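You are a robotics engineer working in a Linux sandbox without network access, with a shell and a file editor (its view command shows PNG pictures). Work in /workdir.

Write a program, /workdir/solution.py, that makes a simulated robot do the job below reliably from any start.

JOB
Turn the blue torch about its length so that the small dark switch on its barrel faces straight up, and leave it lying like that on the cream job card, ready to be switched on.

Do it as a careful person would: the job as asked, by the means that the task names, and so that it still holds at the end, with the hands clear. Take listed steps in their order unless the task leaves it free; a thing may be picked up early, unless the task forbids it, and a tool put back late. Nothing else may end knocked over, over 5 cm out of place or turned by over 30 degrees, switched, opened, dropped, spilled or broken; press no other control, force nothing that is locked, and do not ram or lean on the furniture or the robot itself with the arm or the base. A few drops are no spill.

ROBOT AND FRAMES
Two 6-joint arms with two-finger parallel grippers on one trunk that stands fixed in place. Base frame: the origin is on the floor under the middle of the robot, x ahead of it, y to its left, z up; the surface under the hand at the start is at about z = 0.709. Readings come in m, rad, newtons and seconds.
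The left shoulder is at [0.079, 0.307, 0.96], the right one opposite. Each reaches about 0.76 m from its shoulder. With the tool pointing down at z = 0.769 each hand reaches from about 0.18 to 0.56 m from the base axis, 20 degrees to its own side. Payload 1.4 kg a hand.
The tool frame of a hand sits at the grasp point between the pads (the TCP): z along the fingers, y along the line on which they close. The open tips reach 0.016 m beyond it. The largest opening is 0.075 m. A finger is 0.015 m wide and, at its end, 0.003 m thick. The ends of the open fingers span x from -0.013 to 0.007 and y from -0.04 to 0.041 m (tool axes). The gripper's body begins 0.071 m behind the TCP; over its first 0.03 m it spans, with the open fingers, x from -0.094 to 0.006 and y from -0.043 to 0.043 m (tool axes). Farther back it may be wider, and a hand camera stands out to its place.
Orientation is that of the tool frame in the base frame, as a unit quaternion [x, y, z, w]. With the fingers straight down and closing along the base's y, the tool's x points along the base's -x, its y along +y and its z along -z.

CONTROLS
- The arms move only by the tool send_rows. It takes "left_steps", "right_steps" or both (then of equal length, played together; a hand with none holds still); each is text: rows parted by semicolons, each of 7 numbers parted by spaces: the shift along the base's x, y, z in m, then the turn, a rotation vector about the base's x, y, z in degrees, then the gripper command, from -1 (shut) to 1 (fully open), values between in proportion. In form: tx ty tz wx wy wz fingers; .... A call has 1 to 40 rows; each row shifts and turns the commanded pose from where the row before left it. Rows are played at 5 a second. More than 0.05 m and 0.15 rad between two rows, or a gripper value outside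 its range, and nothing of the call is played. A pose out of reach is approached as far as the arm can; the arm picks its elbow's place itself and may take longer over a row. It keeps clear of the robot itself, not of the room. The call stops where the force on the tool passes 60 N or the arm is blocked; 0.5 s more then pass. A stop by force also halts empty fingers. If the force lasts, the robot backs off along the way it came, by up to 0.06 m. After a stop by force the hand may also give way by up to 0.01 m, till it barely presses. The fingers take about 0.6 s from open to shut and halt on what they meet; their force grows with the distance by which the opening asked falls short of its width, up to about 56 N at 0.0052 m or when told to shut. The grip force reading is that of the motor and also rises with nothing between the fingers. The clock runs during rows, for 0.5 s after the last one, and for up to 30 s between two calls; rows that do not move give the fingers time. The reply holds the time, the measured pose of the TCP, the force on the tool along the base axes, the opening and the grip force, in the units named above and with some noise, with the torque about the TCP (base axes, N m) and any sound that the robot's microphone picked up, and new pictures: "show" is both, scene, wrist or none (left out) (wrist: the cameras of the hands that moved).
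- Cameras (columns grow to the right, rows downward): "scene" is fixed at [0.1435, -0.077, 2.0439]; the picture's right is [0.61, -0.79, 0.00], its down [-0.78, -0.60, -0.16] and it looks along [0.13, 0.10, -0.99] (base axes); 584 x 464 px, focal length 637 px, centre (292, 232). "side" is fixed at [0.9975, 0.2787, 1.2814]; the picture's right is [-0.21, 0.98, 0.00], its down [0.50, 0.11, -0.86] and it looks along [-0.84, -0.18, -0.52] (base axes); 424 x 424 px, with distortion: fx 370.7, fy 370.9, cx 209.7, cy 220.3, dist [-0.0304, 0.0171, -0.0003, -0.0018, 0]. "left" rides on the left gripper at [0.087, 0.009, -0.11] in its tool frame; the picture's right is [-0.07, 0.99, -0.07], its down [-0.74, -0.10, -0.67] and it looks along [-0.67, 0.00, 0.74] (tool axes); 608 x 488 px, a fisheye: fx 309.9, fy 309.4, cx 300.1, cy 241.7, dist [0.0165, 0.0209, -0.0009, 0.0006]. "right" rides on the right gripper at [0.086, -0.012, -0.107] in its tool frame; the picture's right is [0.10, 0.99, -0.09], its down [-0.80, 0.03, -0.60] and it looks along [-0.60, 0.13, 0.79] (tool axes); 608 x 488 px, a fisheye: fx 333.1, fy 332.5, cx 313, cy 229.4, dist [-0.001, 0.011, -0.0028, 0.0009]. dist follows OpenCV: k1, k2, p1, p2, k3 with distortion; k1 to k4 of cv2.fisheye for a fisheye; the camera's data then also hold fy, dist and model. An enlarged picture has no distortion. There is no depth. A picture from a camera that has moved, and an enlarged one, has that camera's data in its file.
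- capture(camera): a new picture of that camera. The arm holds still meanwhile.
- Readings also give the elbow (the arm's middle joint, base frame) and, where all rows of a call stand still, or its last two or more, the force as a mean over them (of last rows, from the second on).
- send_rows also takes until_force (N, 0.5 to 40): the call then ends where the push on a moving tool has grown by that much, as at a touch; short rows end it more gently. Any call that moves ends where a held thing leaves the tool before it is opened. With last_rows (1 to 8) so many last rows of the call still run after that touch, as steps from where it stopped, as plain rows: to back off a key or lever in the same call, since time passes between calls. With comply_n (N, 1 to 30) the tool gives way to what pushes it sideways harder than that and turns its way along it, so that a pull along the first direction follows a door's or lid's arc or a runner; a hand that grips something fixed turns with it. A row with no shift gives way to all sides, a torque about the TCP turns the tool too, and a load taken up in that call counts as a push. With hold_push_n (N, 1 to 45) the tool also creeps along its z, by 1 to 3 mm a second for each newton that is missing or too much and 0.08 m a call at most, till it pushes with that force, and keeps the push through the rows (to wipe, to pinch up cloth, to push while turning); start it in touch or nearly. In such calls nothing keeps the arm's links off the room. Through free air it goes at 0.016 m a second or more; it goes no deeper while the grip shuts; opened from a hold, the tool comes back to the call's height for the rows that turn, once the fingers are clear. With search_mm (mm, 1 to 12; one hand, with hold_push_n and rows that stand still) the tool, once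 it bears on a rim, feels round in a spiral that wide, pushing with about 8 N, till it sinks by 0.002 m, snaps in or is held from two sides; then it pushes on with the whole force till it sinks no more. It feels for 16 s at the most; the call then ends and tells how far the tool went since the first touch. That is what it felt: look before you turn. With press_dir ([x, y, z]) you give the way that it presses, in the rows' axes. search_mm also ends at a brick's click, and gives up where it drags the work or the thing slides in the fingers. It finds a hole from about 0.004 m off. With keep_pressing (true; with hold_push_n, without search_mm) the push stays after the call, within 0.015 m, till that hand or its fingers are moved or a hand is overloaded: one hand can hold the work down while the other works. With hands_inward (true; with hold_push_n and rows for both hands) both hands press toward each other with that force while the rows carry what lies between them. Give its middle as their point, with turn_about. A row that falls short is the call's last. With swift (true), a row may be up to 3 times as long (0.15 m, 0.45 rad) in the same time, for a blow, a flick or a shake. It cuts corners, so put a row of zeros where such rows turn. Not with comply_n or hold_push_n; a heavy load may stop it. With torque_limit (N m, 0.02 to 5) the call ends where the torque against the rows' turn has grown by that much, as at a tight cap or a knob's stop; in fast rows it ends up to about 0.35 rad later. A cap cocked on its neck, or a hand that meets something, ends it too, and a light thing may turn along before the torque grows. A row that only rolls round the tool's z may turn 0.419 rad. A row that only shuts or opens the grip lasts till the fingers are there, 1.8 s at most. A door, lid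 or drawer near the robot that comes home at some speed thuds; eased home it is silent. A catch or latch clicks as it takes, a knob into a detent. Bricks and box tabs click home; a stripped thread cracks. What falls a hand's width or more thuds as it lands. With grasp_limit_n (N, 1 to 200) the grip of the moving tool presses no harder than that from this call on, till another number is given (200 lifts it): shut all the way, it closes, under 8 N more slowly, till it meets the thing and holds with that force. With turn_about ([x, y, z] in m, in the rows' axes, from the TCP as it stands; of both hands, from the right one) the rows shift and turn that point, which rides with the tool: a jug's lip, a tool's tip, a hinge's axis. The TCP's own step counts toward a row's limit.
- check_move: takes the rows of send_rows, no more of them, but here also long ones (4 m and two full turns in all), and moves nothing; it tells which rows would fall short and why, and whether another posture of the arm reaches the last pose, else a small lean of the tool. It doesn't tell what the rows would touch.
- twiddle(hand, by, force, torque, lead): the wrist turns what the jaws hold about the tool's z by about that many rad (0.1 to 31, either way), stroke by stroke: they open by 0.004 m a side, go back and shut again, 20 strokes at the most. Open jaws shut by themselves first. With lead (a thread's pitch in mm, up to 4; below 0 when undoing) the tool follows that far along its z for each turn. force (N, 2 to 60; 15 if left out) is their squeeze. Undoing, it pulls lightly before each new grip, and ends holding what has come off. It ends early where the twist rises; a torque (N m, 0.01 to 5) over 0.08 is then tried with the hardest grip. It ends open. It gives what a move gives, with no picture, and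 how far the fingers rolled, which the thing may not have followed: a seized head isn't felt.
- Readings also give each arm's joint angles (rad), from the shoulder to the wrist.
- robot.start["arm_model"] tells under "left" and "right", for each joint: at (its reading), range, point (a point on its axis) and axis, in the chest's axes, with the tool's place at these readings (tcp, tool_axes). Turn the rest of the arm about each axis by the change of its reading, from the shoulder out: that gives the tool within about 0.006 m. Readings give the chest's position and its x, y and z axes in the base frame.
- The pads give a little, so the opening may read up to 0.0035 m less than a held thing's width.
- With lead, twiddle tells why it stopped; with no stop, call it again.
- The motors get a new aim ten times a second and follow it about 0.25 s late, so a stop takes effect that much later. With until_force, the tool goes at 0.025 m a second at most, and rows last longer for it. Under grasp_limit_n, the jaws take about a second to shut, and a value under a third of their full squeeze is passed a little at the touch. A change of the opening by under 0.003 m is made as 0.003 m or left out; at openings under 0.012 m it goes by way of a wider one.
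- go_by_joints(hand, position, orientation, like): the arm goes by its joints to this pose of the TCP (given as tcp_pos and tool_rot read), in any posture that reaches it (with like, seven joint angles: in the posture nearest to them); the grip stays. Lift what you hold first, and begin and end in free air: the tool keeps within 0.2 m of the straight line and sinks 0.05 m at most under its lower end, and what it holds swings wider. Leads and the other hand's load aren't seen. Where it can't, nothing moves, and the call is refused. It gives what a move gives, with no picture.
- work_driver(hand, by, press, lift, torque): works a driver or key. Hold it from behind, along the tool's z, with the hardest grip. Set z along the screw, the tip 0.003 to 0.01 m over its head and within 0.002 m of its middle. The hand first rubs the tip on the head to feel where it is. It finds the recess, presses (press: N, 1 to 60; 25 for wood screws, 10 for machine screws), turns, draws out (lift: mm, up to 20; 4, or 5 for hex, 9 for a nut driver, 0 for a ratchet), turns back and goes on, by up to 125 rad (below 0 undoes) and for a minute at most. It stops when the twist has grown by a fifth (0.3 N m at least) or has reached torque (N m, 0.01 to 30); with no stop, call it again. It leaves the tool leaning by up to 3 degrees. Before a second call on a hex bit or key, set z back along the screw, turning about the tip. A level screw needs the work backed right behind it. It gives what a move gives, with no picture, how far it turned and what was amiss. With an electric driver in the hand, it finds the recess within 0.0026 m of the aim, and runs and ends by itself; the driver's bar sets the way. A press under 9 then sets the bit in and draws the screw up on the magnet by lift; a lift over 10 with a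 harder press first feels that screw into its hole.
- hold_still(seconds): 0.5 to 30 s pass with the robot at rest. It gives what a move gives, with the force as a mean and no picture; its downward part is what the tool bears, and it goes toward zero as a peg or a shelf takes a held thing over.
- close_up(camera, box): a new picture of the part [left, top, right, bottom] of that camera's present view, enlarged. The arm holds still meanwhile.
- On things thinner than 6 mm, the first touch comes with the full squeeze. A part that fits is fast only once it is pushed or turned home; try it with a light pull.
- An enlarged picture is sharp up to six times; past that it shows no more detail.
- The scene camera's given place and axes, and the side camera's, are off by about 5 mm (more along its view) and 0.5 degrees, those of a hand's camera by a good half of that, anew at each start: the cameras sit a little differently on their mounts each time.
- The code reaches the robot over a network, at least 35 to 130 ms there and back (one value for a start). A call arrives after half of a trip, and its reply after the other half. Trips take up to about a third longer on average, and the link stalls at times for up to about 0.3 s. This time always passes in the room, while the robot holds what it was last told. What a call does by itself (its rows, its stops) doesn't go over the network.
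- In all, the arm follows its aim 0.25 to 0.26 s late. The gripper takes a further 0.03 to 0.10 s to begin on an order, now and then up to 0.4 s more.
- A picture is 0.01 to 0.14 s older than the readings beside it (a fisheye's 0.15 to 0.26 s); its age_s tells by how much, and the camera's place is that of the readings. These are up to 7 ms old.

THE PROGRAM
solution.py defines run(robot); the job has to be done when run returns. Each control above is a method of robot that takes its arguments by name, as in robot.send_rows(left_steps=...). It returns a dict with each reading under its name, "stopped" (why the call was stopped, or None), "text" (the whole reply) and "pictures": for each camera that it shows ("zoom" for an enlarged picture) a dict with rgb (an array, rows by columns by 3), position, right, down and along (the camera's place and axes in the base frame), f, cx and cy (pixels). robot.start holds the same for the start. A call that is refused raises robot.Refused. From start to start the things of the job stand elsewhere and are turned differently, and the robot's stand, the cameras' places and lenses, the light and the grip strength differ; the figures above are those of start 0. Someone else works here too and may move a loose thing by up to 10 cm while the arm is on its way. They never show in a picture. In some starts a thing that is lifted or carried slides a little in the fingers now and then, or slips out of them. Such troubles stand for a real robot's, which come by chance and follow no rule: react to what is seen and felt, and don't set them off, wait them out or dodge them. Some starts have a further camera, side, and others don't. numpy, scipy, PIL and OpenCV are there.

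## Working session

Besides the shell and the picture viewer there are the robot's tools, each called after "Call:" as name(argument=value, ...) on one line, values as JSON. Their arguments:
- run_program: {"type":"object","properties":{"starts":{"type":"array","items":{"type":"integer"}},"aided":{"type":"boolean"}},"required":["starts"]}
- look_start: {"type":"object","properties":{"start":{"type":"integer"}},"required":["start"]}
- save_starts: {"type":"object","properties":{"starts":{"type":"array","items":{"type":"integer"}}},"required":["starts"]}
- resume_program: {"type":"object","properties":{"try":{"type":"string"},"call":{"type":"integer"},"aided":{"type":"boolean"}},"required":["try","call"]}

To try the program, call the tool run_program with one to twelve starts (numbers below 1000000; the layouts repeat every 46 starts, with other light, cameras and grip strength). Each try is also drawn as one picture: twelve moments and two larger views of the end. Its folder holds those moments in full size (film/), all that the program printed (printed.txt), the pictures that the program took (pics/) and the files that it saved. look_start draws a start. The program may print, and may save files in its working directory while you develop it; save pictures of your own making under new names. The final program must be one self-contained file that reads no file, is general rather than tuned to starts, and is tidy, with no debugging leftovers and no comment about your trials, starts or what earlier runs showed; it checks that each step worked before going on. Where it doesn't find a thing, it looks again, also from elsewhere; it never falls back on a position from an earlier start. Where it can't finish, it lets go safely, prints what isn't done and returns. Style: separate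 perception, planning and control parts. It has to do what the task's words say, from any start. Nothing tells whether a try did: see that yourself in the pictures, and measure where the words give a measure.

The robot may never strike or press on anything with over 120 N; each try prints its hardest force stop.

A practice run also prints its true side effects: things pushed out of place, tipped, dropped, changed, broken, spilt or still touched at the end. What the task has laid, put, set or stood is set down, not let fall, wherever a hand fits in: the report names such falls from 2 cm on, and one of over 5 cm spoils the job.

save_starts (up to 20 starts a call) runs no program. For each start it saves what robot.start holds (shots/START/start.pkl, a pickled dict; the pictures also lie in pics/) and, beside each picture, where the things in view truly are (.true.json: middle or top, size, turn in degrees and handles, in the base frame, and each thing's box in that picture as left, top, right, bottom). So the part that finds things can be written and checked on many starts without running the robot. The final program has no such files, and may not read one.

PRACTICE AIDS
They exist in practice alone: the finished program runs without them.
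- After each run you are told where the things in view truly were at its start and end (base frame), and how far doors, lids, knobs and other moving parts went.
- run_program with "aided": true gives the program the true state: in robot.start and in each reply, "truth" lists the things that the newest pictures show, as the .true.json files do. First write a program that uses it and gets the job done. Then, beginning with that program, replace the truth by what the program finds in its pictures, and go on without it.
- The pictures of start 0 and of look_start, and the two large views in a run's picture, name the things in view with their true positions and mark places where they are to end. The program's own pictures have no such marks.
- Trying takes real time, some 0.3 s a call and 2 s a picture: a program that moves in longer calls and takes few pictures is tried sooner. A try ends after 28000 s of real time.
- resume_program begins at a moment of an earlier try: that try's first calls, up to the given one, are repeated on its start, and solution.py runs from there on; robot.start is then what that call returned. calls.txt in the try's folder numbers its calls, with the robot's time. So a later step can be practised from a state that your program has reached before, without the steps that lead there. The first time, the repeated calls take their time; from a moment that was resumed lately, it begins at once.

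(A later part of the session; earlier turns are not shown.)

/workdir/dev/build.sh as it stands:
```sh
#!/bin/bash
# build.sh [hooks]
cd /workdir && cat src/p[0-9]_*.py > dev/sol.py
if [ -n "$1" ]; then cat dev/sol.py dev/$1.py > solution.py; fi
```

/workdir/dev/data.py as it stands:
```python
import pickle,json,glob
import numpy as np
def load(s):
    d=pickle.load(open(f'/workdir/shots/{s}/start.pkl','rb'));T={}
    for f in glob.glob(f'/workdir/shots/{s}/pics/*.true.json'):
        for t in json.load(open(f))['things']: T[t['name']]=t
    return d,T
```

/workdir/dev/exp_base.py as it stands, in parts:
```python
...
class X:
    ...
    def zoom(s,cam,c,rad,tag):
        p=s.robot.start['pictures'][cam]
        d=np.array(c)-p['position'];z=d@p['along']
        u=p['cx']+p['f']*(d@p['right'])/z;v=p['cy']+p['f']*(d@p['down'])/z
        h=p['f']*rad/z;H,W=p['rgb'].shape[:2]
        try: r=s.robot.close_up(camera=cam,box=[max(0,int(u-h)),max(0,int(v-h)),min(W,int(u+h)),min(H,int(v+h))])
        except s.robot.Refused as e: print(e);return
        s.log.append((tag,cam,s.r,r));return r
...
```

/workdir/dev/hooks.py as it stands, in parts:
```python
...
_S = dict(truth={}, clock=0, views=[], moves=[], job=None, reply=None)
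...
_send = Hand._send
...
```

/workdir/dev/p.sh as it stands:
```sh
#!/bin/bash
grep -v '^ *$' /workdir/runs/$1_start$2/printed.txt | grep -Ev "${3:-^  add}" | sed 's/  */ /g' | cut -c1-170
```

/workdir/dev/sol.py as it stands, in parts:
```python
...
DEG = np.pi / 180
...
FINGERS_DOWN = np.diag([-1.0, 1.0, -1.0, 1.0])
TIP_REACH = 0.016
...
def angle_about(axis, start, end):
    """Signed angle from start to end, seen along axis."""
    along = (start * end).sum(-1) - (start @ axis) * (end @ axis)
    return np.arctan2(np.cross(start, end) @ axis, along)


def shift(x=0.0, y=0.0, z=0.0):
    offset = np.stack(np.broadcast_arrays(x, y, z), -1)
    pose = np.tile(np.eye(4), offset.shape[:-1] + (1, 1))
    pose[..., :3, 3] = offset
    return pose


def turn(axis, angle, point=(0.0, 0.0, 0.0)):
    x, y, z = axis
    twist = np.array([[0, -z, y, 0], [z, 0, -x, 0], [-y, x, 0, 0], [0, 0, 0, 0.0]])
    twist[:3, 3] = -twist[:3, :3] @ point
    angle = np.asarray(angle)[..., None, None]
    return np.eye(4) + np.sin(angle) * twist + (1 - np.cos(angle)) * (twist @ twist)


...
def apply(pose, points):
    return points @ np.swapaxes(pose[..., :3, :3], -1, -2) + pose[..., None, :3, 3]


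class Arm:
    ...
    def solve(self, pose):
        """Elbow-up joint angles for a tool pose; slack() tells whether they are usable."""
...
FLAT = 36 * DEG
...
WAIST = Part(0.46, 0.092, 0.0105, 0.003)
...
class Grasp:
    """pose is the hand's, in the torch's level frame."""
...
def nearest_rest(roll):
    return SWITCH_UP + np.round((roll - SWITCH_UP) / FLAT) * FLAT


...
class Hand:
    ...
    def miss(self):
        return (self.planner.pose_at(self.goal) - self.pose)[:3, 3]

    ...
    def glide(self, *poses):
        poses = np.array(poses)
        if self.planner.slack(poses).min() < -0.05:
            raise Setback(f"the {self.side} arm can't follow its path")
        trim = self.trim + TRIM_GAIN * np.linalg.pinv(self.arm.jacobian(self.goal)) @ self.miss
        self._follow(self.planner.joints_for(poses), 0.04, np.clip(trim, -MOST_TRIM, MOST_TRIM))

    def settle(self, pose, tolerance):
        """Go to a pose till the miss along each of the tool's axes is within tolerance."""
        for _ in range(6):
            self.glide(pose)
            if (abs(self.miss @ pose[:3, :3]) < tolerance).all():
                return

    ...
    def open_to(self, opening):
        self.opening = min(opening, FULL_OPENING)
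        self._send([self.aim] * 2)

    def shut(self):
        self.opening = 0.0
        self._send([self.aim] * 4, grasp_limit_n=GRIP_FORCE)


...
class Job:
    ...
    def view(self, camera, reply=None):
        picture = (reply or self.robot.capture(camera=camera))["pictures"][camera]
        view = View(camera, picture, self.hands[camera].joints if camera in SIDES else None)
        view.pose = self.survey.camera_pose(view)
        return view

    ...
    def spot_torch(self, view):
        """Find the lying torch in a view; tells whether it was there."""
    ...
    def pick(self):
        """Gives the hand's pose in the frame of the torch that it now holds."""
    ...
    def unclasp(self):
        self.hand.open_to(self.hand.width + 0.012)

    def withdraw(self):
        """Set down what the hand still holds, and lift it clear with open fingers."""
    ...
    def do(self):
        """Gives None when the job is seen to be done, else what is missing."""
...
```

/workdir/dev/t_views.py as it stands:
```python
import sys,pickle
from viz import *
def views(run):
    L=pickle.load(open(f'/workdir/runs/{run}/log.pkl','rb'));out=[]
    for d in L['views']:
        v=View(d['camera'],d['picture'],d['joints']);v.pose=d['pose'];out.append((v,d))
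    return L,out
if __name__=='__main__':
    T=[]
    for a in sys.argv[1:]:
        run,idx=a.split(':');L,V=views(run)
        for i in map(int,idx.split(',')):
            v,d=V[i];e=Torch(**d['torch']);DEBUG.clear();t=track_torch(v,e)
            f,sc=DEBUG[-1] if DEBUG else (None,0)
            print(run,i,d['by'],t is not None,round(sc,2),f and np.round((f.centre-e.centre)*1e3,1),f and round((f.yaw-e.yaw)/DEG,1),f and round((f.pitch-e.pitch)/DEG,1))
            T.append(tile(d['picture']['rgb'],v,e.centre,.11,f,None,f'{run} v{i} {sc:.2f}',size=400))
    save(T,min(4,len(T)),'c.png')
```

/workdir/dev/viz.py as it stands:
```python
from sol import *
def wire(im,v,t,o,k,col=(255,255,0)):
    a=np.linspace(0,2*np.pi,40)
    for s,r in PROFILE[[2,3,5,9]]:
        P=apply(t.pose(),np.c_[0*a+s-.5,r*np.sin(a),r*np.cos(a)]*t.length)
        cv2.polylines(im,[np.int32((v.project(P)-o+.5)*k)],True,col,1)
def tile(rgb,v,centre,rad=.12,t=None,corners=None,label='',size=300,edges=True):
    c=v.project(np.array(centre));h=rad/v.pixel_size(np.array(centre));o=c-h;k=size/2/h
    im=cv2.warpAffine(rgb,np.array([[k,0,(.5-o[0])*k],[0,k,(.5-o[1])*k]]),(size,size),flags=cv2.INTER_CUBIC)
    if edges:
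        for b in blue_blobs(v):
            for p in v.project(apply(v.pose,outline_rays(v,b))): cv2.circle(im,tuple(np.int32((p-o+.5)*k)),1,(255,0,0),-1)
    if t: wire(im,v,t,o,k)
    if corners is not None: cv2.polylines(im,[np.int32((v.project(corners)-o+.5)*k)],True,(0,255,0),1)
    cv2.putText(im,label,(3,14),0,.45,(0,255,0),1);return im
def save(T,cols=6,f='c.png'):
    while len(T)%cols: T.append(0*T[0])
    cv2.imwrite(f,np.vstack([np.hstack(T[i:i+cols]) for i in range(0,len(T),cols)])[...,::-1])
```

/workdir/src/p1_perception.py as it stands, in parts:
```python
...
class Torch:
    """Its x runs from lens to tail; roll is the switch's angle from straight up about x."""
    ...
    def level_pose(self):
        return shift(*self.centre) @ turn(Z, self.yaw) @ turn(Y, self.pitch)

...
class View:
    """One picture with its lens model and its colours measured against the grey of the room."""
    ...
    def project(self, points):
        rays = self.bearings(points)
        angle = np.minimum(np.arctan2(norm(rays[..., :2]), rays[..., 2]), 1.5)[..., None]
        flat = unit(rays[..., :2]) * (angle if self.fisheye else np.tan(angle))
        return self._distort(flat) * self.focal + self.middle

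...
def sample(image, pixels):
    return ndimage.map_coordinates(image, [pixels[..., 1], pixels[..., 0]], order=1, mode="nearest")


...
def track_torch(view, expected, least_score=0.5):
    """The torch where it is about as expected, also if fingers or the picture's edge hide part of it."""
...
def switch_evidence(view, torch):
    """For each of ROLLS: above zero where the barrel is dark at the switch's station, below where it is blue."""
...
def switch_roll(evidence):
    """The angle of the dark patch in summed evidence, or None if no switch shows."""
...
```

```bash
cd /workdir/runs; for r in 005_start21 006_start21 007_start21 009_start3 010_start3; do echo "== $r"; grep -v '^ *$' $r/printed.txt | wc -l;  grep -v '^ *$' $r/printed.txt | tail -14 | cut -c1-170; done
```

```text
== 005_start21
203
right [ 0.332 -0.112  0.807] err [0.3 1.4 1.3] [ 0.3 -0.5  0. ] [-3.0, -1.6, 0.6] 0.0304 None []
TT set 20 {'name': 'torch', 'centre': [0.331, -0.112, 0.802], 'size': [0.173, 0.046, 0.046], 'yaw': -174.0, 'tilt': 56, 'foot_top_z': [0.77, 0.834], 'handles': [[0.354, -
grip 0.04314 0.0434 0.1 [-2.3, -0.6, 2.0] [0.3319, -0.11, 0.8081] None
right [ 0.332 -0.112  0.849] err [-2.   0.9 -5.5] [ 0.4  0.7 -0.1] [2.1, 1.2, -3.5] 0.0434 None []
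right [ 0.332 -0.112  0.849] err [2.  0.2 6. ] [ 0.3 -0.8  0.3] [-2.5, -3.1, 0.3] 0.0434 None []
TT free {'name': 'torch', 'centre': [0.331, -0.114, 0.798], 'size': [0.173, 0.046, 0.046], 'yaw': -175.0, 'tilt': 72, 'foot_top_z': [0.765, 0.832], 'handles': [[0.354, -0
right [ 0.333 -0.112  0.829] err [4.9 2.8 3.7] [ 0.1 -0.4 -0.1] [0.5, 0.3, 2.2] 0.0434 None []
right [ 0.333 -0.112  0.829] err [-1.4 -0.9 -2.3] [-0.5  0.4 -0. ] [1.2, 1.5, 1.0] 0.0434 None []
right [ 0.333 -0.112  0.809] err [0.  0.1 2. ] [ 0.2 -0.5 -0.1] [0.1, 0.4, 1.8] 0.0434 None []
right [ 0.333 -0.112  0.809] err [-2.  -1.6 -2.1] [-0.3  0.4 -0. ] [-2.1, -0.3, 1.2] 0.0434 None []
grip 0 0.0306 25.9 [-2.2, -1.5, 0.6] [0.3311, -0.1123, 0.8069] None
TT held {'name': 'torch', 'centre': [0.331, -0.117, 0.798], 'size': [0.173, 0.046, 0.046], 'yaw': -175.0, 'tilt': 72, 'foot_top_z': [0.765, 0.832], 'handles': [[0.354, -0
grip 0.06 0.0596 0.1 [-2.3, -1.3, 1.2] [0.331, -0.113, 0.8067] None
right [ 0.333 -0.112  0.909] err [-1.9 -1.2 -8. ] [-0.5  0.9 -0. ] [-0.2, 0.1, -2.4] 0.0596 None []
== 006_start21
120
right [0.3548 0.1277 0.8206]  [ -67.9 -152.   -26.7]-13.51 ["right hand out of reach, approached as far as the arm can: row 1 (row 1: the arm would meet the robot's body;
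right [ 0.316  -0.0719  0.818 ]  [-25.6  32.4 -24.3]8.82  [-25.4  32.2 -24.2]8.82  [-25.4  32.2 -24.2]8.82  [-3.5, -1.7, 14.5]
right [ 0.316  -0.0719  0.806 ]  [-25.5  32.3 -12.8]8.82  [-25.5  32.3 -12.8]8.82  [-25.5  32.3 -12.8]8.82  [-25.5  32.3 -12.8]8.82  [-6.0, -6.3, 22.8]
grip 0.003 0.004 0.1 [-5.0, -4.7, 23.4] [0.2902, -0.0367, 0.7935] None
grip 0.014 0.0138 0.0 [-5.0, -4.2, 21.7] [0.2899, -0.0328, 0.7947] None
right [ 0.316  -0.0719  0.846 ]  [-25.5  26.1 -49.8]7.03  [-0.3, 2.0, -1.3]
TT -1.05 set [0.344, 0.12, 0.8] yaw -174.0 tilt 36 w 0.0 0.004 open 36 wide 36 36 36 36 free [0.344, 0.12, 0.8] yaw -174.0 tilt 36
right [0.3548 0.1277 0.8256]  [ -66.1 -155.9  -28.1]-14.93 ["right hand out of reach, approached as far as the arm can: row 7 (row 7: the arm would meet the robot's body;
right [0.3548 0.1277 0.8056]  [ -66.1 -155.9   -8.1]-14.93 ["right hand out of reach, approached as far as the arm can: row 1 (row 1: the arm would meet the robot's body;
grip 0 0.0 2.6 [4.5, -1.0, 16.1] [0.2874, -0.0223, 0.7939] None
right [0.3548 0.1277 0.8206]  [ -67.4 -150.   -26.7]-14.18 ["right hand out of reach, approached as far as the arm can: row 1 (row 1: the arm would meet the robot's body;
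right [0.3548 0.1277 0.8056]  [ -67.4 -150.   -11.7]-14.18 ["right hand out of reach, approached as far as the arm can: row 1 (row 1: the arm would meet the robot's body;
grip 0.06 0.0581 0.0 [8.6, -2.1, 20.2] [0.2922, -0.0437, 0.8106] None
right [ 0.314 -0.073  0.897]  [-23.6  23.7 -49. ]5.89  [3.3, 3.4, 0.2]
== 007_start21
120
right [ 0.3173 -0.0786  0.8207]  [-3.3 -4.4 -7.7]-1.05  [ 1.4 -1.   0.4]-0.18  [1.7, 0.7, -3.1]
right [ 0.316  -0.0719  0.818 ]  [ 0.  -3.3 -4. ]-0.24  [-1.1 -0.5 -2.7]-0.29  [-0.5 -1.3 -2.6]-0.07  [-1.0, 0.3, -4.5]
right [ 0.316  -0.0719  0.806 ]  [ 0.4 -0.5  1.9]0.12  [ 0.1 -0.   1.9]0.23  [0.9 0.6 1.8]0.15  [1.1 0.2 1.7]0.15  [-0.7, -1.5, 5.4]
grip 0.0323 0.0323 0.8 [-0.9, -0.5, 0.1] [0.3171, -0.0711, 0.8082] None
grip 0.0433 0.0433 0.0 [0.3, 0.2, 0.4] [0.3172, -0.0712, 0.8081] None
right [ 0.316  -0.0719  0.846 ]  [ 0.5 -0.6 -2.4]0.15  [-1.1, -0.6, -1.9]
TT -1.05 set [0.307, -0.073, 0.802] yaw -173.0 tilt 18 w 0.0293 0.0323 open 36 wide 36 36 36 free [0.306, -0.072, 0.801] yaw -174.0 tilt 36
right [ 0.3168 -0.0703  0.8256]  [ 2.1 -0.5 -0.4]0.58  [-0.   0.4 -0.2]-0.13  [-1.9, -4.3, 2.3]
right [ 0.3168 -0.0703  0.8056]  [ 3.   1.2 -0.6]0.55  [ 1.8 -0.1 -1.4]0.37  [-0.6 -1.8 -0.7]-0.14  [0.7, -1.5, -1.1]
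grip 0 0.0294 26.3 [-0.8, -1.5, -0.3] [0.3168, -0.0715, 0.8054] None
right [ 0.3168 -0.0703  0.8206]  [-2.  -1.3 -9.3]-0.63  [2.4 0.3 2.3]0.62  [2.6, 3.5, -2.8]
right [ 0.3168 -0.0703  0.8056]  [2.3 1.5 0.2]0.76  [ 0.7  0.1 -0.1]0.11  [-1.9, -1.9, -0.1]
grip 0.06 0.0602 0.1 [-1.2, -3.0, 1.9] [0.3178, -0.0734, 0.8074] None
right [ 0.314 -0.073  0.897]  [ 3.2 -0.1 -3.1]0.38  [-0.6, 1.8, -1.1]
== 009_start3
0
== 010_start3
5
right 0.7486722623301147 0.49974375116536063
right 0.9305751619529463 0.8506071012962056
right 0.7650357002220203 0.7657772170775736
left 0.9624078135543428 0.7018119819060097
left 0.9181900260842533 0.9342875228302523
```

```bash
cd /workdir; grep -n "way_down\|end_on\|round_lens\|CARRY_HEIGHT =" src/*.py; grep '^TT' runs/007_start21/printed.txt | cut -c1-170; ls runs | tail -5
```

```text
src/p1_perception.py:275:    round_lens = (gaps < 0) & (silhouette_gaps(view, beyond, torch) < gaps)
src/p1_perception.py:276:    if (near & ~round_lens).sum() < 40:
src/p1_perception.py:278:    torch, score = fit_torch(view, rays[near & ~round_lens], torch)
src/p2_planning.py:10:CARRY_HEIGHT = RIM_HEIGHT + 0.013
src/p2_planning.py:142:    def way_down(self, pose):
src/p4_job.py:146:        end_on = abs(unit(view.pose[:3, 3] - self.torch.centre) @ self.torch.pose()[:3, 0]) > np.cos(15 * DEG)
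src/p4_job.py:147:        torch = None if end_on else track_torch(view, self.torch, 0.7)
src/p4_job.py:255:        down = hand.planner.way_down(above)
TT 0 set [0.304, -0.075, 0.803] yaw -175.0 tilt 0 w 0.0306 0.0336 open 0 wide 0 0 0 free [0.305, -0.075, 0.801] yaw -175.0 tilt 0
TT -0.8 set [0.306, -0.072, 0.802] yaw -174.0 tilt 18 w 0.0293 0.0323 open 21 wide 36 36 36 free [0.303, -0.071, 0.801] yaw -176.0 tilt 36
TT -1.3 set [0.303, -0.074, 0.802] yaw -173.0 tilt 19 w 0.0293 0.0324 open 23 wide 36 36 36 free [0.303, -0.067, 0.801] yaw -175.0 tilt 36
TT -0.3 set [0.305, -0.074, 0.803] yaw -173.0 tilt 17 w 0.0293 0.0324 open 11 wide 0 0 0 free [0.306, -0.081, 0.801] yaw -172.0 tilt 0
TT -1.8 set [0.306, -0.073, 0.802] yaw -173.0 tilt 19 w 0.0293 0.0323 open 36 wide 36 36 36 free [0.306, -0.071, 0.801] yaw -173.0 tilt 36
TT 0.2 set [0.305, -0.074, 0.803] yaw -173.0 tilt 17 w 0.0293 0.0324 open 13 wide 0 0 0 free [0.306, -0.081, 0.801] yaw -172.0 tilt 0
TT -2.5 set [0.307, -0.074, 0.802] yaw -173.0 tilt 20 w 0.0293 0.0323 open 25 wide 36 36 36 free [0.304, -0.07, 0.801] yaw -174.0 tilt 36
TT 1 set [0.304, -0.076, 0.802] yaw -174.0 tilt 16 w 0.0294 0.0324 open 0 wide 0 0 0 free [0.303, -0.077, 0.801] yaw -173.0 tilt 0
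TT -0.8 set [0.307, -0.074, 0.802] yaw -174.0 tilt 18 w 0.0293 0.0323 open 14 wide 0 0 0 free [0.307, -0.081, 0.801] yaw -173.0 tilt 0
TT -0.55 set [0.306, -0.073, 0.802] yaw -174.0 tilt 18 w 0.0293 0.0323 open 14 wide 0 0 0 free [0.307, -0.08, 0.801] yaw -173.0 tilt 0
TT -1.05 set [0.307, -0.073, 0.802] yaw -173.0 tilt 18 w 0.0293 0.0323 open 36 wide 36 36 36 free [0.306, -0.072, 0.801] yaw -174.0 tilt 36
014_start30
015_start14
015_start20
015_start26
015_start30
```

View /workdir/start0/pics/000_scene.png

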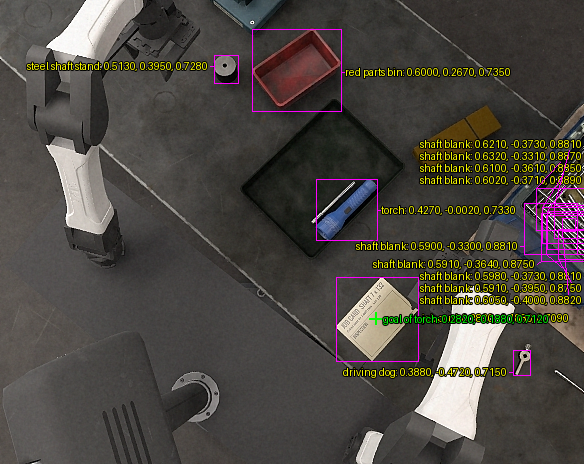

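```bash
cd /workdir/dev; cat > t_sw.py <<'E'
from viz import *
from data import load
TT=[]
for s in (0,1,2,3,4,5,6,7,8,26):
    d,T=load(s);t=T['torch'];e=Torch(np.array(t['centre']),(t['yaw']+180)*DEG,3*DEG,t['size'][0])
    v=View('scene',d['pictures']['scene']);f=track_torch(v,e);r=f and switch_roll(switch_evidence(v,f))
    TT.append(tile(d['pictures']['scene']['rgb'],v,e.centre,.1,None,None,f'{s} tilt {t["tilt"]} roll {r and round(r/DEG)}',size=260,edges=False))
save(TT,5,'c.png')
E
python t_sw.py
```

```text
(no output)
```

View /workdir/dev/c.png

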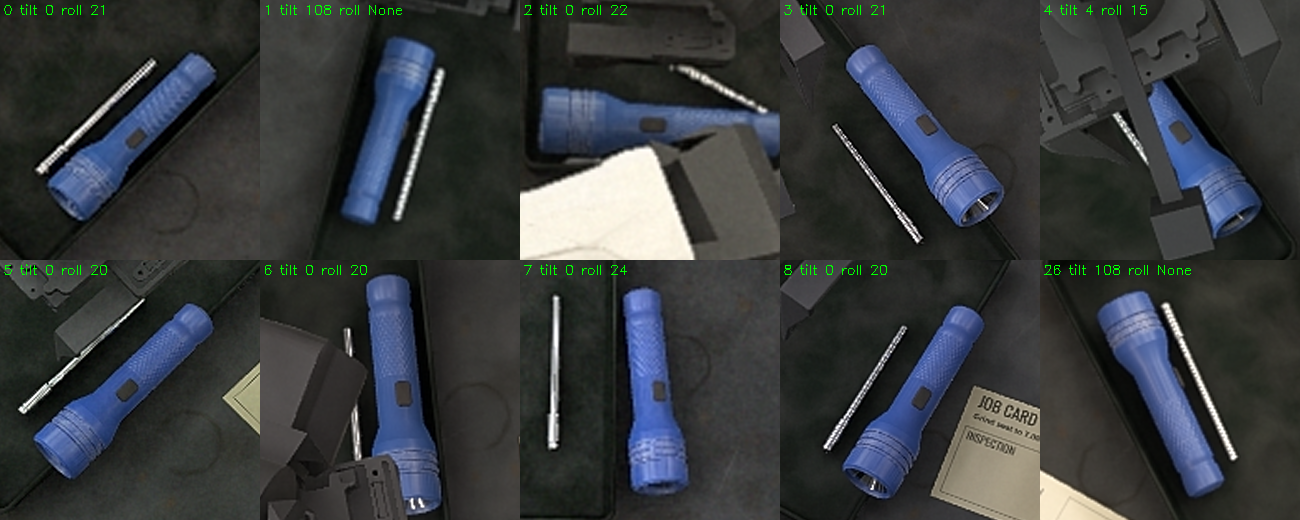

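```bash
cd /workdir/dev; cat hooks.py > x_bal.py; cat >> x_bal.py <<'E'

def _tilt(): return _S['truth']['torch']['tilt']
def _run(robot):
    job = Job(robot); print(job.do()); hand = job.hand
    def grasp_at(lean):
        pose = shift((WAIST.station - .5) * job.torch.length) @ turn(X, lean) @ turn(Y, -6 * DEG) @ FINGERS_DOWN @ shift(z=.0085 - TIP_REACH)
        return Grasp(WAIST, lean, .0085, pose, 0)
    rng = np.random.default_rng(1); mid = 0.0; n = 0; held = False
    while n < 70:
        if not held:
            job.choose_grasp = lambda: grasp_at(nearest_rest(job.torch.roll))
            hold = job.pick(); level = job.torch.level_pose(); base = level @ hold; axis = level[:3, 0]
            hand.settle(shift(z=.008) @ hand.pose, .002); hand.settle(shift(z=.006) @ base, .001); held = True
        n += 1; mode = n % 3
        want = mid + rng.normal() * .1
        def lean(): return angle_about(axis, base[:3, 1], hand.pose[:3, 1]) / DEG
        cmd = want; up = (.002, .0012, .0012)[mode]
        for _ in range(5):
            hand.glide(shift(z=up) @ turn(axis, cmd * DEG, base[:3, 3]) @ base)
            if abs(lean() - want) < .15 and abs(hand.miss[2]) < .0007: break
            cmd += .7 * (want - lean())
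        t0, l0, dz = _tilt(), lean(), hand.pose[2, 3] - base[2, 3]
        if mode == 2:
            for f in (8, 3, 1): hand._send([hand.aim] * 2, grasp_limit_n=f)
        w = hand.width; hand.open_to(w + .003); ts = [_tilt()]
        for _ in range(8):
            if abs(ts[-1] - 18) > 2: break
            robot.hold_still(seconds=.5); ts.append(_tilt())
        print(f'TT {n} mode {mode} want {want:.2f} lean {l0:.2f} {lean():.2f} dz {dz * 1e3:.1f} w {w:.4f} tilt {t0} ->', ts)
        mid += np.sign(ts[-1] - 18) * max(.6 * .8 ** n, .07)
        if abs(ts[-1] - 18) > 12:
            job.unclasp(); job.withdraw(); job.spot_torch(job.view(hand.side)); held = False
        else: hand.shut()
    job.withdraw()
E
./build.sh x_bal
```

```text
(no output)
```

Call:
run_program(starts=[4], aided=true)

```text
start 4: the program ran to its end; ended at 1653 s after 1245 calls; force stops 0; side effects: none; picture: runs/016_start4/film.png
truly, at the start (base frame, m): torch middle [0.34, 0.093, 0.735], turned -171.0 degrees; job card middle [0.342, -0.19, 0.709], turned 171.0 degrees; shaft blank middle [0.544, -0.201, 0.874], turned -175.0 degrees; shaft blank middle [0.555, -0.186, 0.881], turned -177.0 degrees; shaft blank middle [0.325, 0.12, 0.716], turned -81.0 degrees; shaft blank middle [0.563, -0.219, 0.874], turned -4.0 degrees; shaft blank middle [0.581, -0.212, 0.885], turned 5.0 degrees; dark green tray middle [0.336, 0.174, 0.722], turned -171.0 degrees; shaft blank middle [0.596, -0.179, 0.887], turned -172.0 degrees; shaft blank middle [0.609, -0.135, 0.874], turned 92.0 degrees; driving dog middle [0.454, -0.327, 0.714], turned -171.0 degrees; dog thumb screw middle [0.49, -0.322, 0.714], turned to 0.0 degrees (shut 0.0, open 810.0); shaft blank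 middle [0.643, -0.149, 0.88], turned 93.0 degrees; shaft blank middle [0.645, -0.142, 0.874], turned 94.0 degrees; shaft blank middle [0.647, -0.245, 0.874], turned -8.0 degrees; shaft blank middle [0.657, -0.238, 0.881], turned -10.0 degrees
truly, at the end (base frame, m): torch middle [0.34, -0.191, 0.732], turned -153.0 degrees; job card middle [0.342, -0.19, 0.709], turned 171.0 degrees; driving dog middle [0.454, -0.327, 0.714], turned -171.0 degrees; shaft blank middle [0.544, -0.201, 0.874], turned -175.0 degrees; dog thumb screw middle [0.49, -0.322, 0.714], turned to 0.0 degrees (shut 0.0, open 810.0); shaft blank middle [0.555, -0.186, 0.881], turned -177.0 degrees; shaft blank middle [0.563, -0.219, 0.874], turned -4.0 degrees; shaft blank middle [0.581, -0.212, 0.885], turned 5.0 degrees; shaft blank middle [0.596, -0.179, 0.887], turned -172.0 degrees; shaft blank middle [0.609, -0.135, 0.874], turned 92.0 degrees; shaft blank middle [0.462, -0.466, 0.713], turned -170.0 degrees; shaft blank middle [0.643, -0.149, 0.88], turned 93.0 degrees; shaft blank middle [0.647, -0.245, 0.874], turned -8.0 degrees; shaft blank middle [0.325, 0.12, 0.717], turned -81.0 degrees; shaft blank middle [0.645, -0.142, 0.874], turned 94.0 degrees; shaft blank middle [0.657, -0.238, 0.881], turned -10.0 degrees
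truly, parts that move: dog thumb screw turns from 0 (shut) to 810 (open) degrees: 0 at the start, 0 to 0 on the way, 0 at the end; feed handwheel turns from -720 (shut) to 720 (open) degrees: 0 at the start, 0 to 0 on the way, 0 at the end; infeed lever turns from 0 (shut) to 50 (open) degrees: 0 at the start, 0 to 0 on the way, 0 at the end; dog screw stem slides from 0 (shut) to 3 (open) mm: 0 at the start, 0 to 0 on the way, 0 at the end; yellow gauge case lid turns from 0 (shut) to 110 (open) degrees: -0 at the start, -0 to -0 on the way, -0 at the end
```

```bash
cd /workdir/runs/016_start4; grep -E '^TT|Trace|Error|Trying' printed.txt | sed 's/mode /m/; s/want [-0-9.]* //; s/tilt //; s/^TT //' | cut -c1-90 | paste - - | column -t -s$'\t'
```

```text
bash: column: command not found
```

```bash
cd /workdir/runs/016_start4; grep -E '^TT|Trace|Error|Trying' printed.txt | sed 's/mode /m/; s/want [-0-9.]* //; s/tilt //; s/^TT //; s/w 0.0[0-9]* //' | cut -c1-90 | paste - -
```

```text
1 m1 lean 0.09 0.18 dz 4.7 19 -> [22]	2 m2 lean 0.61 0.48 dz 4.2 22 -> [22]
3 m0 lean 1.06 1.30 dz 0.7 21 -> [36]	4 m1 lean 1.01 1.07 dz 1.1 17 -> [10]
5 m2 lean 1.04 0.67 dz 1.9 9 -> [0]	6 m0 lean 1.08 1.01 dz 1.5 18 -> [14]
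7 m1 lean 0.40 0.17 dz 1.7 15 -> [6]	8 m2 lean 0.50 0.68 dz 1.6 5 -> [0]
9 m0 lean 0.36 0.67 dz 1.6 19 -> [22]	10 m1 lean 0.52 0.77 dz 1.7 22 -> [36]
11 m2 lean 0.48 0.46 dz 0.9 17 -> [14]	12 m0 lean 0.51 0.24 dz 1.3 14 -> [0]
13 m1 lean 0.38 0.41 dz 1.2 19 -> [22]	14 m2 lean 0.45 0.80 dz 1.6 22 -> [36]
15 m0 lean 0.64 0.33 dz 1.1 17 -> [2]	16 m1 lean 0.68 0.76 dz 1.5 18 -> [21]
17 m2 lean 0.43 0.56 dz 1.6 21 -> [36]	18 m0 lean 0.78 0.46 dz 2.0 17 -> [9]
19 m1 lean 0.37 0.28 dz 2.4 9 -> [0]	20 m2 lean 0.53 0.66 dz 1.5 19 -> [25]
21 m0 lean 0.43 0.55 dz 1.7 25 -> [36]	22 m1 lean 0.56 0.45 dz 4.7 18 -> [15]
23 m2 lean 0.61 0.72 dz 4.3 15 -> [14]	24 m0 lean 0.49 0.33 dz 2.3 14 -> [6]
25 m1 lean 0.10 -0.16 dz 2.3 6 -> [0]	26 m2 lean 0.04 0.08 dz 1.6 19 -> [31]
27 m0 lean 0.29 0.44 dz 2.4 18 -> [15]	28 m1 lean 0.32 0.21 dz 2.3 15 -> [7]
29 m2 lean 0.27 0.17 dz 2.0 7 -> [3]	30 m0 lean 0.12 0.37 dz 2.4 19 -> [24]
31 m1 lean 0.52 0.63 dz 2.5 24 -> [36]	32 m2 lean 0.17 0.04 dz 0.6 18 -> [8]
33 m0 lean 0.22 0.23 dz 1.1 8 -> [0]	34 m1 lean 0.42 0.19 dz 1.4 19 -> [21]
35 m2 lean 0.31 0.44 dz 1.3 20 -> [36]	36 m0 lean 0.40 0.30 dz 1.9 17 -> [11]
37 m1 lean 0.29 0.02 dz 1.8 11 -> [0]	38 m2 lean 0.05 -0.04 dz 1.8 19 -> [23]
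39 m0 lean 0.20 0.66 dz 1.8 22 -> [36]	40 m1 lean 0.35 0.40 dz 0.7 17 -> [14]
41 m2 lean -0.08 -0.19 dz 0.8 15 -> [0]	42 m0 lean 0.14 0.19 dz 2.4 19 -> [24]
43 m1 lean 0.23 0.56 dz 2.4 23 -> [29]	44 m2 lean 0.29 0.16 dz 2.4 29 -> [36]
45 m0 lean 0.35 0.41 dz 2.0 18 -> [14]	46 m1 lean 0.23 0.14 dz 1.9 15 -> [7]
47 m2 lean 0.17 -0.03 dz 1.7 7 -> [0]	48 m0 lean -0.01 0.01 dz 1.2 20 -> [26]
49 m1 lean 0.13 0.38 dz 1.4 26 -> [30]	50 m2 lean 0.47 0.63 dz 1.5 30 -> [36]
51 m0 lean 0.31 0.32 dz 2.4 17 -> [14]	52 m1 lean 0.21 0.21 dz 2.8 15 -> [0]
53 m2 lean 0.33 0.68 dz 1.2 19 -> [36]	54 m0 lean 0.42 0.42 dz 1.4 18 -> [13]
55 m1 lean 0.38 0.16 dz 1.6 13 -> [0]	56 m2 lean 0.13 -0.14 dz 1.4 19 -> [27]
57 m0 lean 0.24 0.32 dz 2.0 27 -> [36]	58 m1 lean 0.40 0.37 dz 1.0 18 -> [15]
59 m2 lean 0.14 -0.38 dz 1.1 15 -> [0]	60 m0 lean 0.11 0.45 dz 2.7 20 -> [34]
61 m1 lean 0.36 0.42 dz 1.2 17 -> [14]	62 m2 lean 0.27 -0.32 dz 1.5 14 -> [3]
63 m0 lean 0.05 0.11 dz 1.4 20 -> [24]	64 m1 lean 0.12 0.08 dz 1.9 24 -> [36]
65 m2 lean 0.31 -0.06 dz 1.2 18 -> [13]	66 m0 lean 0.06 -0.06 dz 1.4 13 -> [6]
67 m1 lean 0.17 -0.09 dz 1.3 5 -> [0]	68 m2 lean 0.19 0.35 dz 1.8 20 -> [25]
69 m0 lean -0.01 0.32 dz 2.2 25 -> [36]	70 m1 lean -0.08 -0.33 dz 8.7 26 -> [36]
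```

```bash
cd /workdir/dev; cat > t_asym.py <<'E'
from t_views import *
L,V=views('016_start4');R=[]
for v,d in V:
    if d['camera']!='right' or not d['torch'] or d['width']<.035: continue
    tl=d['truth']['torch']['tilt']
    if tl not in(0,36): continue
    t=track_torch(v,Torch(**d['torch']),.8)
    r=t and switch_roll(switch_evidence(v,t))
    if not r: continue
    e=np.linalg.solve(t.level_pose(),v.pose)[:3,3]
    R.append((tl,r/DEG,angle_about(X,Z,e)/DEG))
R=np.array(R);print(len(R))
A=np.c_[R[:,0]==0,R[:,0]==36,R[:,1]-R[:,2]]
print(np.linalg.lstsq(A,R[:,1],rcond=None)[0])
for tl in(0,36):
    r=R[R[:,0]==tl];r=r[np.argsort(r[:,2])];print(tl,np.round(r[::5,1:],1).tolist())
E
python t_asym.py
```

```text
85
[ 19.81045047 -18.00855464   0.03162696]
0 [[21.0, -0.7], [20.5, 0.7], [20.1, 1.1], [20.4, 2.3], [19.8, 19.2], [20.0, 19.7], [19.9, 20.2], [19.7, 21.7]]
36 [[-18.4, -16.6], [-18.1, -16.0], [-18.5, -15.8], [-18.3, -15.7], [-18.1, -15.3], [-17.9, -15.2], [-17.7, -14.8], [-18.3, 2.3], [-19.0, 2.7], [-18.5, 3.1]]
```

```bash
cd /workdir/dev; cat hooks.py > x_two.py; cat >> x_two.py <<'E'

def _run(robot):
    global SWITCH_UP
    job = Job(robot); Z_ = []
    for SWITCH_UP in (FLAT / 2, -FLAT / 2):
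        print('RESULT', job.do())
        for cam in job.fixed_cameras:
            v = job.view(cam); c = v.project(job.torch.centre); h = v.extent / 12
            if cam == 'scene': h = h * 1.15
            try:
                z = robot.close_up(camera=cam, box=[int(x) for x in (*(c - h), *(c + h))])['pictures']['zoom']
                Z_.append(dict(cam=cam, picture=z, fix=v.pose @ np.linalg.inv(v.read_pose), torch=vars(job.torch), truth=_S['truth']['torch']))
            except robot.Refused as e: print(e)
    _pk.dump(Z_, open('zoom.pkl', 'wb'))
E
./build.sh x_two
```

```text
(no output)
```

Call:
run_program(starts=[2,5,7], aided=true)

```text
start 2: the program ran to its end; ended at 161 s after 124 calls; force stops 0; side effects: none; picture: runs/017_start2/film.png
truly, at the start (base frame, m): torch middle [0.334, 0.064, 0.797], turned -177.0 degrees; job card middle [0.336, -0.182, 0.769], turned -6.0 degrees; shaft blank middle [0.329, 0.04, 0.777], turned -84.0 degrees; master shaft middle [0.402, 0.099, 0.777], turned 65.0 degrees; dark green tray middle [0.366, 0.146, 0.784], turned -175.0 degrees; shaft blank middle [0.581, -0.238, 0.955], turned -180.0 degrees; shaft blank middle [0.588, -0.275, 0.948], turned -6.0 degrees; shaft blank middle [0.597, -0.283, 0.955], turned -3.0 degrees; shaft blank middle [0.601, -0.28, 0.963], turned 1.0 degrees; shaft blank middle [0.608, -0.268, 0.959], turned 3.0 degrees; shaft blank middle [0.593, -0.308, 0.948], turned -7.0 degrees; shaft blank middle [0.626, -0.232, 0.961], turned -174.0 degrees; driving dog middle [0.445, -0.401, 0.775], turned -154.0 degrees; shaft blank middle [0.621, -0.278, 0.954], turned 0.0 degrees; shaft blank middle [0.609, -0.31, 0.955], turned -5.0 degrees; shaft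 blank middle [0.604, -0.327, 0.948], turned -8.0 degrees
truly, at the end (base frame, m): torch middle [0.325, -0.185, 0.793], turned -153.0 degrees; job card middle [0.336, -0.182, 0.769], turned -6.0 degrees; driving dog middle [0.445, -0.401, 0.775], turned -154.0 degrees; dog thumb screw middle [0.48, -0.383, 0.775], turned to 0.0 degrees (shut 0.0, open 810.0); steel shaft stand middle [0.445, 0.524, 0.791], turned -146.0 degrees; red parts bin middle [0.499, 0.373, 0.797], turned -171.0 degrees; dark green tray middle [0.366, 0.146, 0.784], turned -175.0 degrees; shaft blank middle [0.593, -0.308, 0.948], turned -7.0 degrees; shaft blank middle [0.588, -0.275, 0.948], turned -6.0 degrees; shaft blank middle [0.581, -0.238, 0.955], turned -180.0 degrees; shaft blank middle [0.604, -0.327, 0.948], turned -8.0 degrees; shaft blank middle [0.597, -0.283, 0.955], turned -3.0 degrees; shaft blank middle [0.601, -0.28, 0.963], turned 1.0 degrees; shaft blank middle [0.609, -0.31, 0.955], turned -5.0 degrees; shaft blank middle [0.483, -0.557, 0.773], turned -171.0 degrees; shaft blank middle [0.608, -0.268, 0.959], turned 3.0 degrees
truly, parts that move: dog thumb screw turns from 0 (shut) to 810 (open) degrees: 0 at the start, 0 to 0 on the way, 0 at the end; dog screw stem slides from -1 (shut) to 3 (open) mm: -0 at the start, -0 to -0 on the way, -0 at the end; yellow gauge case lid turns from 0 (shut) to 110 (open) degrees: -0 at the start, -0 to -0 on the way, -0 at the end

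start 5: the program ran to its end; ended at 204 s after 145 calls; force stops 0; side effects: none; picture: runs/017_start5/film.png
truly, at the start (base frame, m): torch middle [0.369, 0.148, 0.833], turned -180.0 degrees; job card middle [0.48, 0.018, 0.781], turned -91.0 degrees; shaft blank middle [0.368, 0.203, 0.789], turned -90.0 degrees; dark green tray middle [0.389, 0.259, 0.796], turned -180.0 degrees; red parts bin middle [0.473, 0.454, 0.808], turned 178.0 degrees; driving dog middle [0.456, -0.393, 0.787], turned -159.0 degrees; dog thumb screw middle [0.494, -0.379, 0.787], turned to 0.0 degrees (shut 0.0, open 810.0); yellow gauge case lid middle [0.69, 0.01, 0.811], turned to -0.0 degrees (shut 0.0, open 110.0); yellow gauge case middle [0.69, 0.011, 0.794], turned 159.0 degrees; steel shaft stand middle [0.448, 0.622, 0.803], turned -117.0 degrees
truly, at the end (base frame, m): torch middle [0.475, 0.025, 0.803], turned 121.0 degrees; job card middle [0.48, 0.018, 0.781], turned -91.0 degrees; dark green tray middle [0.389, 0.259, 0.796], turned -180.0 degrees; shaft blank middle [0.368, 0.203, 0.789], turned -90.0 degrees; driving dog middle [0.456, -0.393, 0.787], turned -159.0 degrees; red parts bin middle [0.473, 0.454, 0.808], turned 178.0 degrees; dog thumb screw middle [0.494, -0.379, 0.787], turned to 0.0 degrees (shut 0.0, open 810.0); shaft blank middle [0.475, -0.505, 0.785], turned -172.0 degrees; feed handwheel middle [0.184, -0.779, 0.886], turned to 0.0 degrees (shut -720.0, open 720.0)
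truly, parts that move: dog thumb screw turns from 0 (shut) to 810 (open) degrees: 0 at the start, 0 to 0 on the way, 0 at the end; yellow gauge case lid turns from 0 (shut) to 110 (open) degrees: -0 at the start, -0 to -0 on the way, -0 at the end; feed handwheel turns from -720 (shut) to 720 (open) degrees: 0 at the start, 0 to 0 on the way, 0 at the end; dog screw stem slides from -1 (shut) to 3 (open) mm: -0 at the start, -0 to -0 on the way, -0 at the end

start 7: the program ran to its end; ended at 154 s after 112 calls; force stops 0; side effects: none; picture: runs/017_start7/film.png
truly, at the start (base frame, m): torch middle [0.375, 0.02, 0.724], turned -171.0 degrees; job card middle [0.342, -0.179, 0.703], turned 174.0 degrees; shaft blank middle [0.583, -0.206, 0.865], turned 172.0 degrees; shaft blank middle [0.597, -0.227, 0.865], turned -17.0 degrees; shaft blank middle [0.596, -0.258, 0.865], turned -18.0 degrees; shaft blank middle [0.597, -0.194, 0.871], turned 169.0 degrees; shaft blank middle [0.603, -0.237, 0.871], turned -14.0 degrees; shaft blank middle [0.607, -0.234, 0.878], turned -10.0 degrees; shaft blank middle [0.602, -0.277, 0.865], turned -19.0 degrees; shaft blank middle [0.609, -0.263, 0.872], turned -16.0 degrees; shaft blank middle [0.615, -0.225, 0.875], turned -8.0 degrees; shaft blank middle [0.625, -0.236, 0.871], turned -11.0 degrees; shaft blank middle [0.617, -0.294, 0.865], turned -24.0 degrees; shaft blank middle [0.624, -0.252, 0.865], turned -21.0 degrees; shaft blank middle [0.639, -0.229, 0.868], turned -17.0 degrees; shaft blank middle [0.638, -0.196, 0.877], turned 175.0 degrees
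truly, at the end (base frame, m): torch middle [0.336, -0.179, 0.724], turned -153.0 degrees; job card middle [0.342, -0.179, 0.703], turned 174.0 degrees; driving dog middle [0.45, -0.379, 0.709], turned -118.0 degrees; dog thumb screw middle [0.467, -0.347, 0.709], turned to 0.0 degrees (shut 0.0, open 810.0); red parts bin middle [0.496, 0.316, 0.727], turned -178.0 degrees; shaft blank middle [0.596, -0.258, 0.865], turned -18.0 degrees; shaft blank middle [0.602, -0.277, 0.865], turned -19.0 degrees; steel shaft stand middle [0.515, 0.424, 0.722], turned 165.0 degrees; shaft blank middle [0.609, -0.263, 0.872], turned -16.0 degrees; shaft blank middle [0.583, -0.206, 0.865], turned 172.0 degrees; shaft blank middle [0.617, -0.294, 0.865], turned -24.0 degrees; shaft blank middle [0.597, -0.227, 0.865], turned -17.0 degrees; shaft blank middle [0.603, -0.237, 0.871], turned -14.0 degrees; shaft blank middle [0.607, -0.234, 0.878], turned -10.0 degrees; dark green tray middle [0.4, 0.146, 0.717], turned -176.0 degrees; shaft blank middle [0.597, -0.194, 0.871], turned 169.0 degrees
truly, parts that move: dog thumb screw turns from 0 (shut) to 810 (open) degrees: 0 at the start, 0 to 0 on the way, 0 at the end; dog screw stem slides from 0 (shut) to 3 (open) mm: -0 at the start, -0 to -0 on the way, -0 at the end; yellow gauge case lid turns from 0 (shut) to 110 (open) degrees: -0 at the start, -0 to -0 on the way, -0 at the end
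```

```bash
cd /workdir/dev; cat > t_zoom.py <<'E'
from viz import *
import pickle
TT=[];R=[]
for s in (2,5,7):
    for z in pickle.load(open(f'/workdir/runs/017_start{s}/zoom.pkl','rb')):
        v=View('zoom',z['picture']);v.pose=z['fix']@v.read_pose;e=Torch(**z['torch']);t=track_torch(v,e,.2)
        if not t: print(s,z['cam'],'none');continue
        P=t.level_pose();eye=np.linalg.solve(P,v.pose)[:3,3];al=angle_about(X,Z,eye)
        # plane through the axis, square to the view
        Q=P@turn(X,al);xs=np.linspace(.25,.7,226);ys=np.linspace(-.15,.15,301)
        G=np.stack(np.broadcast_arrays(xs[None]-.5,ys[:,None],0.),-1)*t.length
        px=v.project(apply(Q,G));im=np.stack([sample(z['picture']['rgb'][...,c].astype(float),px) for c in range(3)],-1)
        b=sample(v.blue,px);mid=abs(ys)<.07
        col=ndimage.uniform_filter1d(b[mid].mean(0),30)[40:-30].argmin()+40
        pr=b[:,col-8:col+9].mean(1);ref=b[:,min(col+55,215):min(col+55,215)+10].mean(1)
        dark=(pr<.5*ref)&(ref>.3);body=ref>.25
        y0,y1=ys[dark][[0,-1]];c=ys[body][[0,-1]].mean()
        print(s,z['cam'],z['truth']['tilt'],'alpha %.1f'%(al/DEG),'edges %.3f %.3f'%(y0,y1),'body',ys[body][[0,-1]].round(3),'roll %.1f'%(switch_roll(switch_evidence(v,t))/DEG))
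        R.append((z['truth']['tilt'],al,(y0+y1)/2-c,z['cam']=='scene'))
        im=np.ascontiguousarray(cv2.resize(im,(340,226)).astype(np.uint8));cv2.putText(im,f"{s} {z['cam']} tilt {z['truth']['tilt']} a {al/DEG:.0f}",(3,14),0,.45,(0,255,0),1);TT.append(im)
R=np.array(R)
for m in (R[:,3]==1,R[:,3]>=0):
    r=least_squares(lambda p:(-p[0]*np.sin((p[1]-R[m,0])*DEG-R[m,1])-R[m,2]),[.1,18]);print(r.x,r.fun.round(4))
save(TT,4,'c.png')
E
python t_zoom.py; for s in 2 5 7; do echo == $s; ./p.sh 017 $s '^  add| card (True|False)|settle|creep|^   (left|right) ' | grep -E 'RESULT|Trying|grasp|shut|Trace|Error|!|scene'; done
```

```text
2 scene 0 alpha 11.7 edges -0.046 0.020 body [-0.088  0.089] roll 19.2
2 side none
2 scene 36 alpha 11.6 edges 0.016 0.077 body [-0.088  0.089] roll -19.2
2 side none
5 scene none
5 side none
5 scene none
5 side none
7 scene 0 alpha -20.0 edges -0.089 -0.031 body [-0.089  0.09 ] roll 22.9
7 side 0 alpha -22.4 edges -0.091 -0.034 body [-0.092  0.093] roll 22.0
7 scene 36 alpha -19.7 edges -0.036 0.031 body [-0.09  0.09] roll -17.8
7 side 36 alpha -22.0 edges -0.041 0.028 body [-0.092  0.093] roll -17.7
[ 0.09628442 18.87584899] [ 0.0015  0.0003  0.0001 -0.0018]
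[ 0.09607281 18.70181236] [ 0.0018  0.0005  0.0005 -0.0002 -0.0015 -0.0009]
== 2
grasp right pitch 10 lean 0 flip False at 0.46 cost 0.8 open False
 shut 0.179 L F [-1.1, -3.2, 1.9] w 0.0328
[106] v20 scene torch [ 0.311 -0.184 0.772] yaw 23.6 pitch 1.8 roll 21.0 | err [-17.7 4.3 -21.9] -0.4 tilt 0 sc 0.93
RESULT None
 ! close_up None ['5.21 times; it has an f, cx and cy of its own']
 ! close_up None ['5.92 times; it has an f, cx and cy of its own']
[106] v23 scene torch [ 0.311 -0.184 0.771] yaw 23.5 pitch 1.7 roll 20.9 | err [-17.6 4.5 -22.6] -0.5 tilt 0 sc 0.93
grasp right pitch 6 lean 18 flip False at 0.46 cost 1.0 open True
 shut 0.172 L F [1.3, -0.3, 2.2] w 0.0314
[160] v36 scene torch [ 0.308 -0.183 0.773] yaw 25.0 pitch 2.3 roll -20.4 | err [-16.5 1.6 -20. ] -2.0 tilt 36 sc 0.96
RESULT None
 ! close_up None ['5.21 times; it has an f, cx and cy of its own']
 ! close_up None ['5.93 times; it has an f, cx and cy of its own']
== 5
grasp left pitch 18 lean 0 flip False at 0.46 cost 0.5 open False
 shut 0.178 L F [0.8, -0.5, 1.9] w 0.0295
[140] v25 scene torch [0.471 0.032 0.793] yaw -40.9 pitch 1.8 roll 19.9 | err [ 2.9 1.6 -10.6] 0.1 tilt 0 sc 0.87
RESULT None
 ! close_up None ['5.21 times; it has an f, cx and cy of its own']
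 ! close_up None ['5.93 times; it has an f, cx and cy of its own']
[140] v28 scene torch [0.471 0.032 0.794] yaw -40.8 pitch 1.8 roll 19.7 | err [ 2.8 1.5 -10.2] 0.2 tilt 0 sc 0.87
grasp left pitch 38 lean 18 flip False at 0.46 cost 1.0 open True
 shut 0.171 L F [-0.6, -0.1, 1.5] w 0.0283
[203] v38 scene torch [0.477 0.026 0.793] yaw -60.8 pitch 2.3 roll -23.9 | err [ 2. 0.7 -10.3] -1.8 tilt 36 sc 0.81
RESULT None
 ! close_up None ['5.21 times; it has an f, cx and cy of its own']
 ! close_up None ['5.92 times; it has an f, cx and cy of its own']
== 7
grasp right pitch 18 lean 0 flip False at 0.46 cost 0.4 open False
Trying again: the torch is not under the fingers.
[56] v12 scene torch [ 0.304 -0.051 0.714] yaw 15.1 pitch 2.2 roll 26.1 | err [ -9.2 2.2 -10. ] 0.1 tilt 0 sc 0.99
grasp right pitch 6 lean 0 flip False at 0.46 cost 0.4 open True
 shut 0.180 L F [-1.6, -0.1, 2.5] w 0.0280
[104] v20 scene torch [ 0.328 -0.184 0.72 ] yaw 25.2 pitch 2.3 roll 25.2 | err [-12.1 1.5 -4.6] 1.2 tilt 0 sc 0.89
RESULT None
 ! close_up None ['5.21 times; it has an f, cx and cy of its own']
 ! close_up None ['5.96 times; it has an f, cx and cy of its own']
[104] v23 scene torch [ 0.328 -0.184 0.72 ] yaw 25.3 pitch 2.3 roll 25.4 | err [-12. 1.3 -5.1] 1.3 tilt 0 sc 0.89
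grasp right pitch 6 lean 18 flip False at 0.46 cost 0.7 open True
 shut 0.171 L F [-1.1, -1.9, 1.2] w 0.0267
[153] v33 scene torch [ 0.326 -0.179 0.718] yaw 25.5 pitch 2.1 roll -17.9 | err [-10.3 -0.3 -5.9] -1.5 tilt 36 sc 0.90
RESULT None
 ! close_up None ['5.21 times; it has an f, cx and cy of its own']
 ! close_up None ['5.96 times; it has an f, cx and cy of its own']
```

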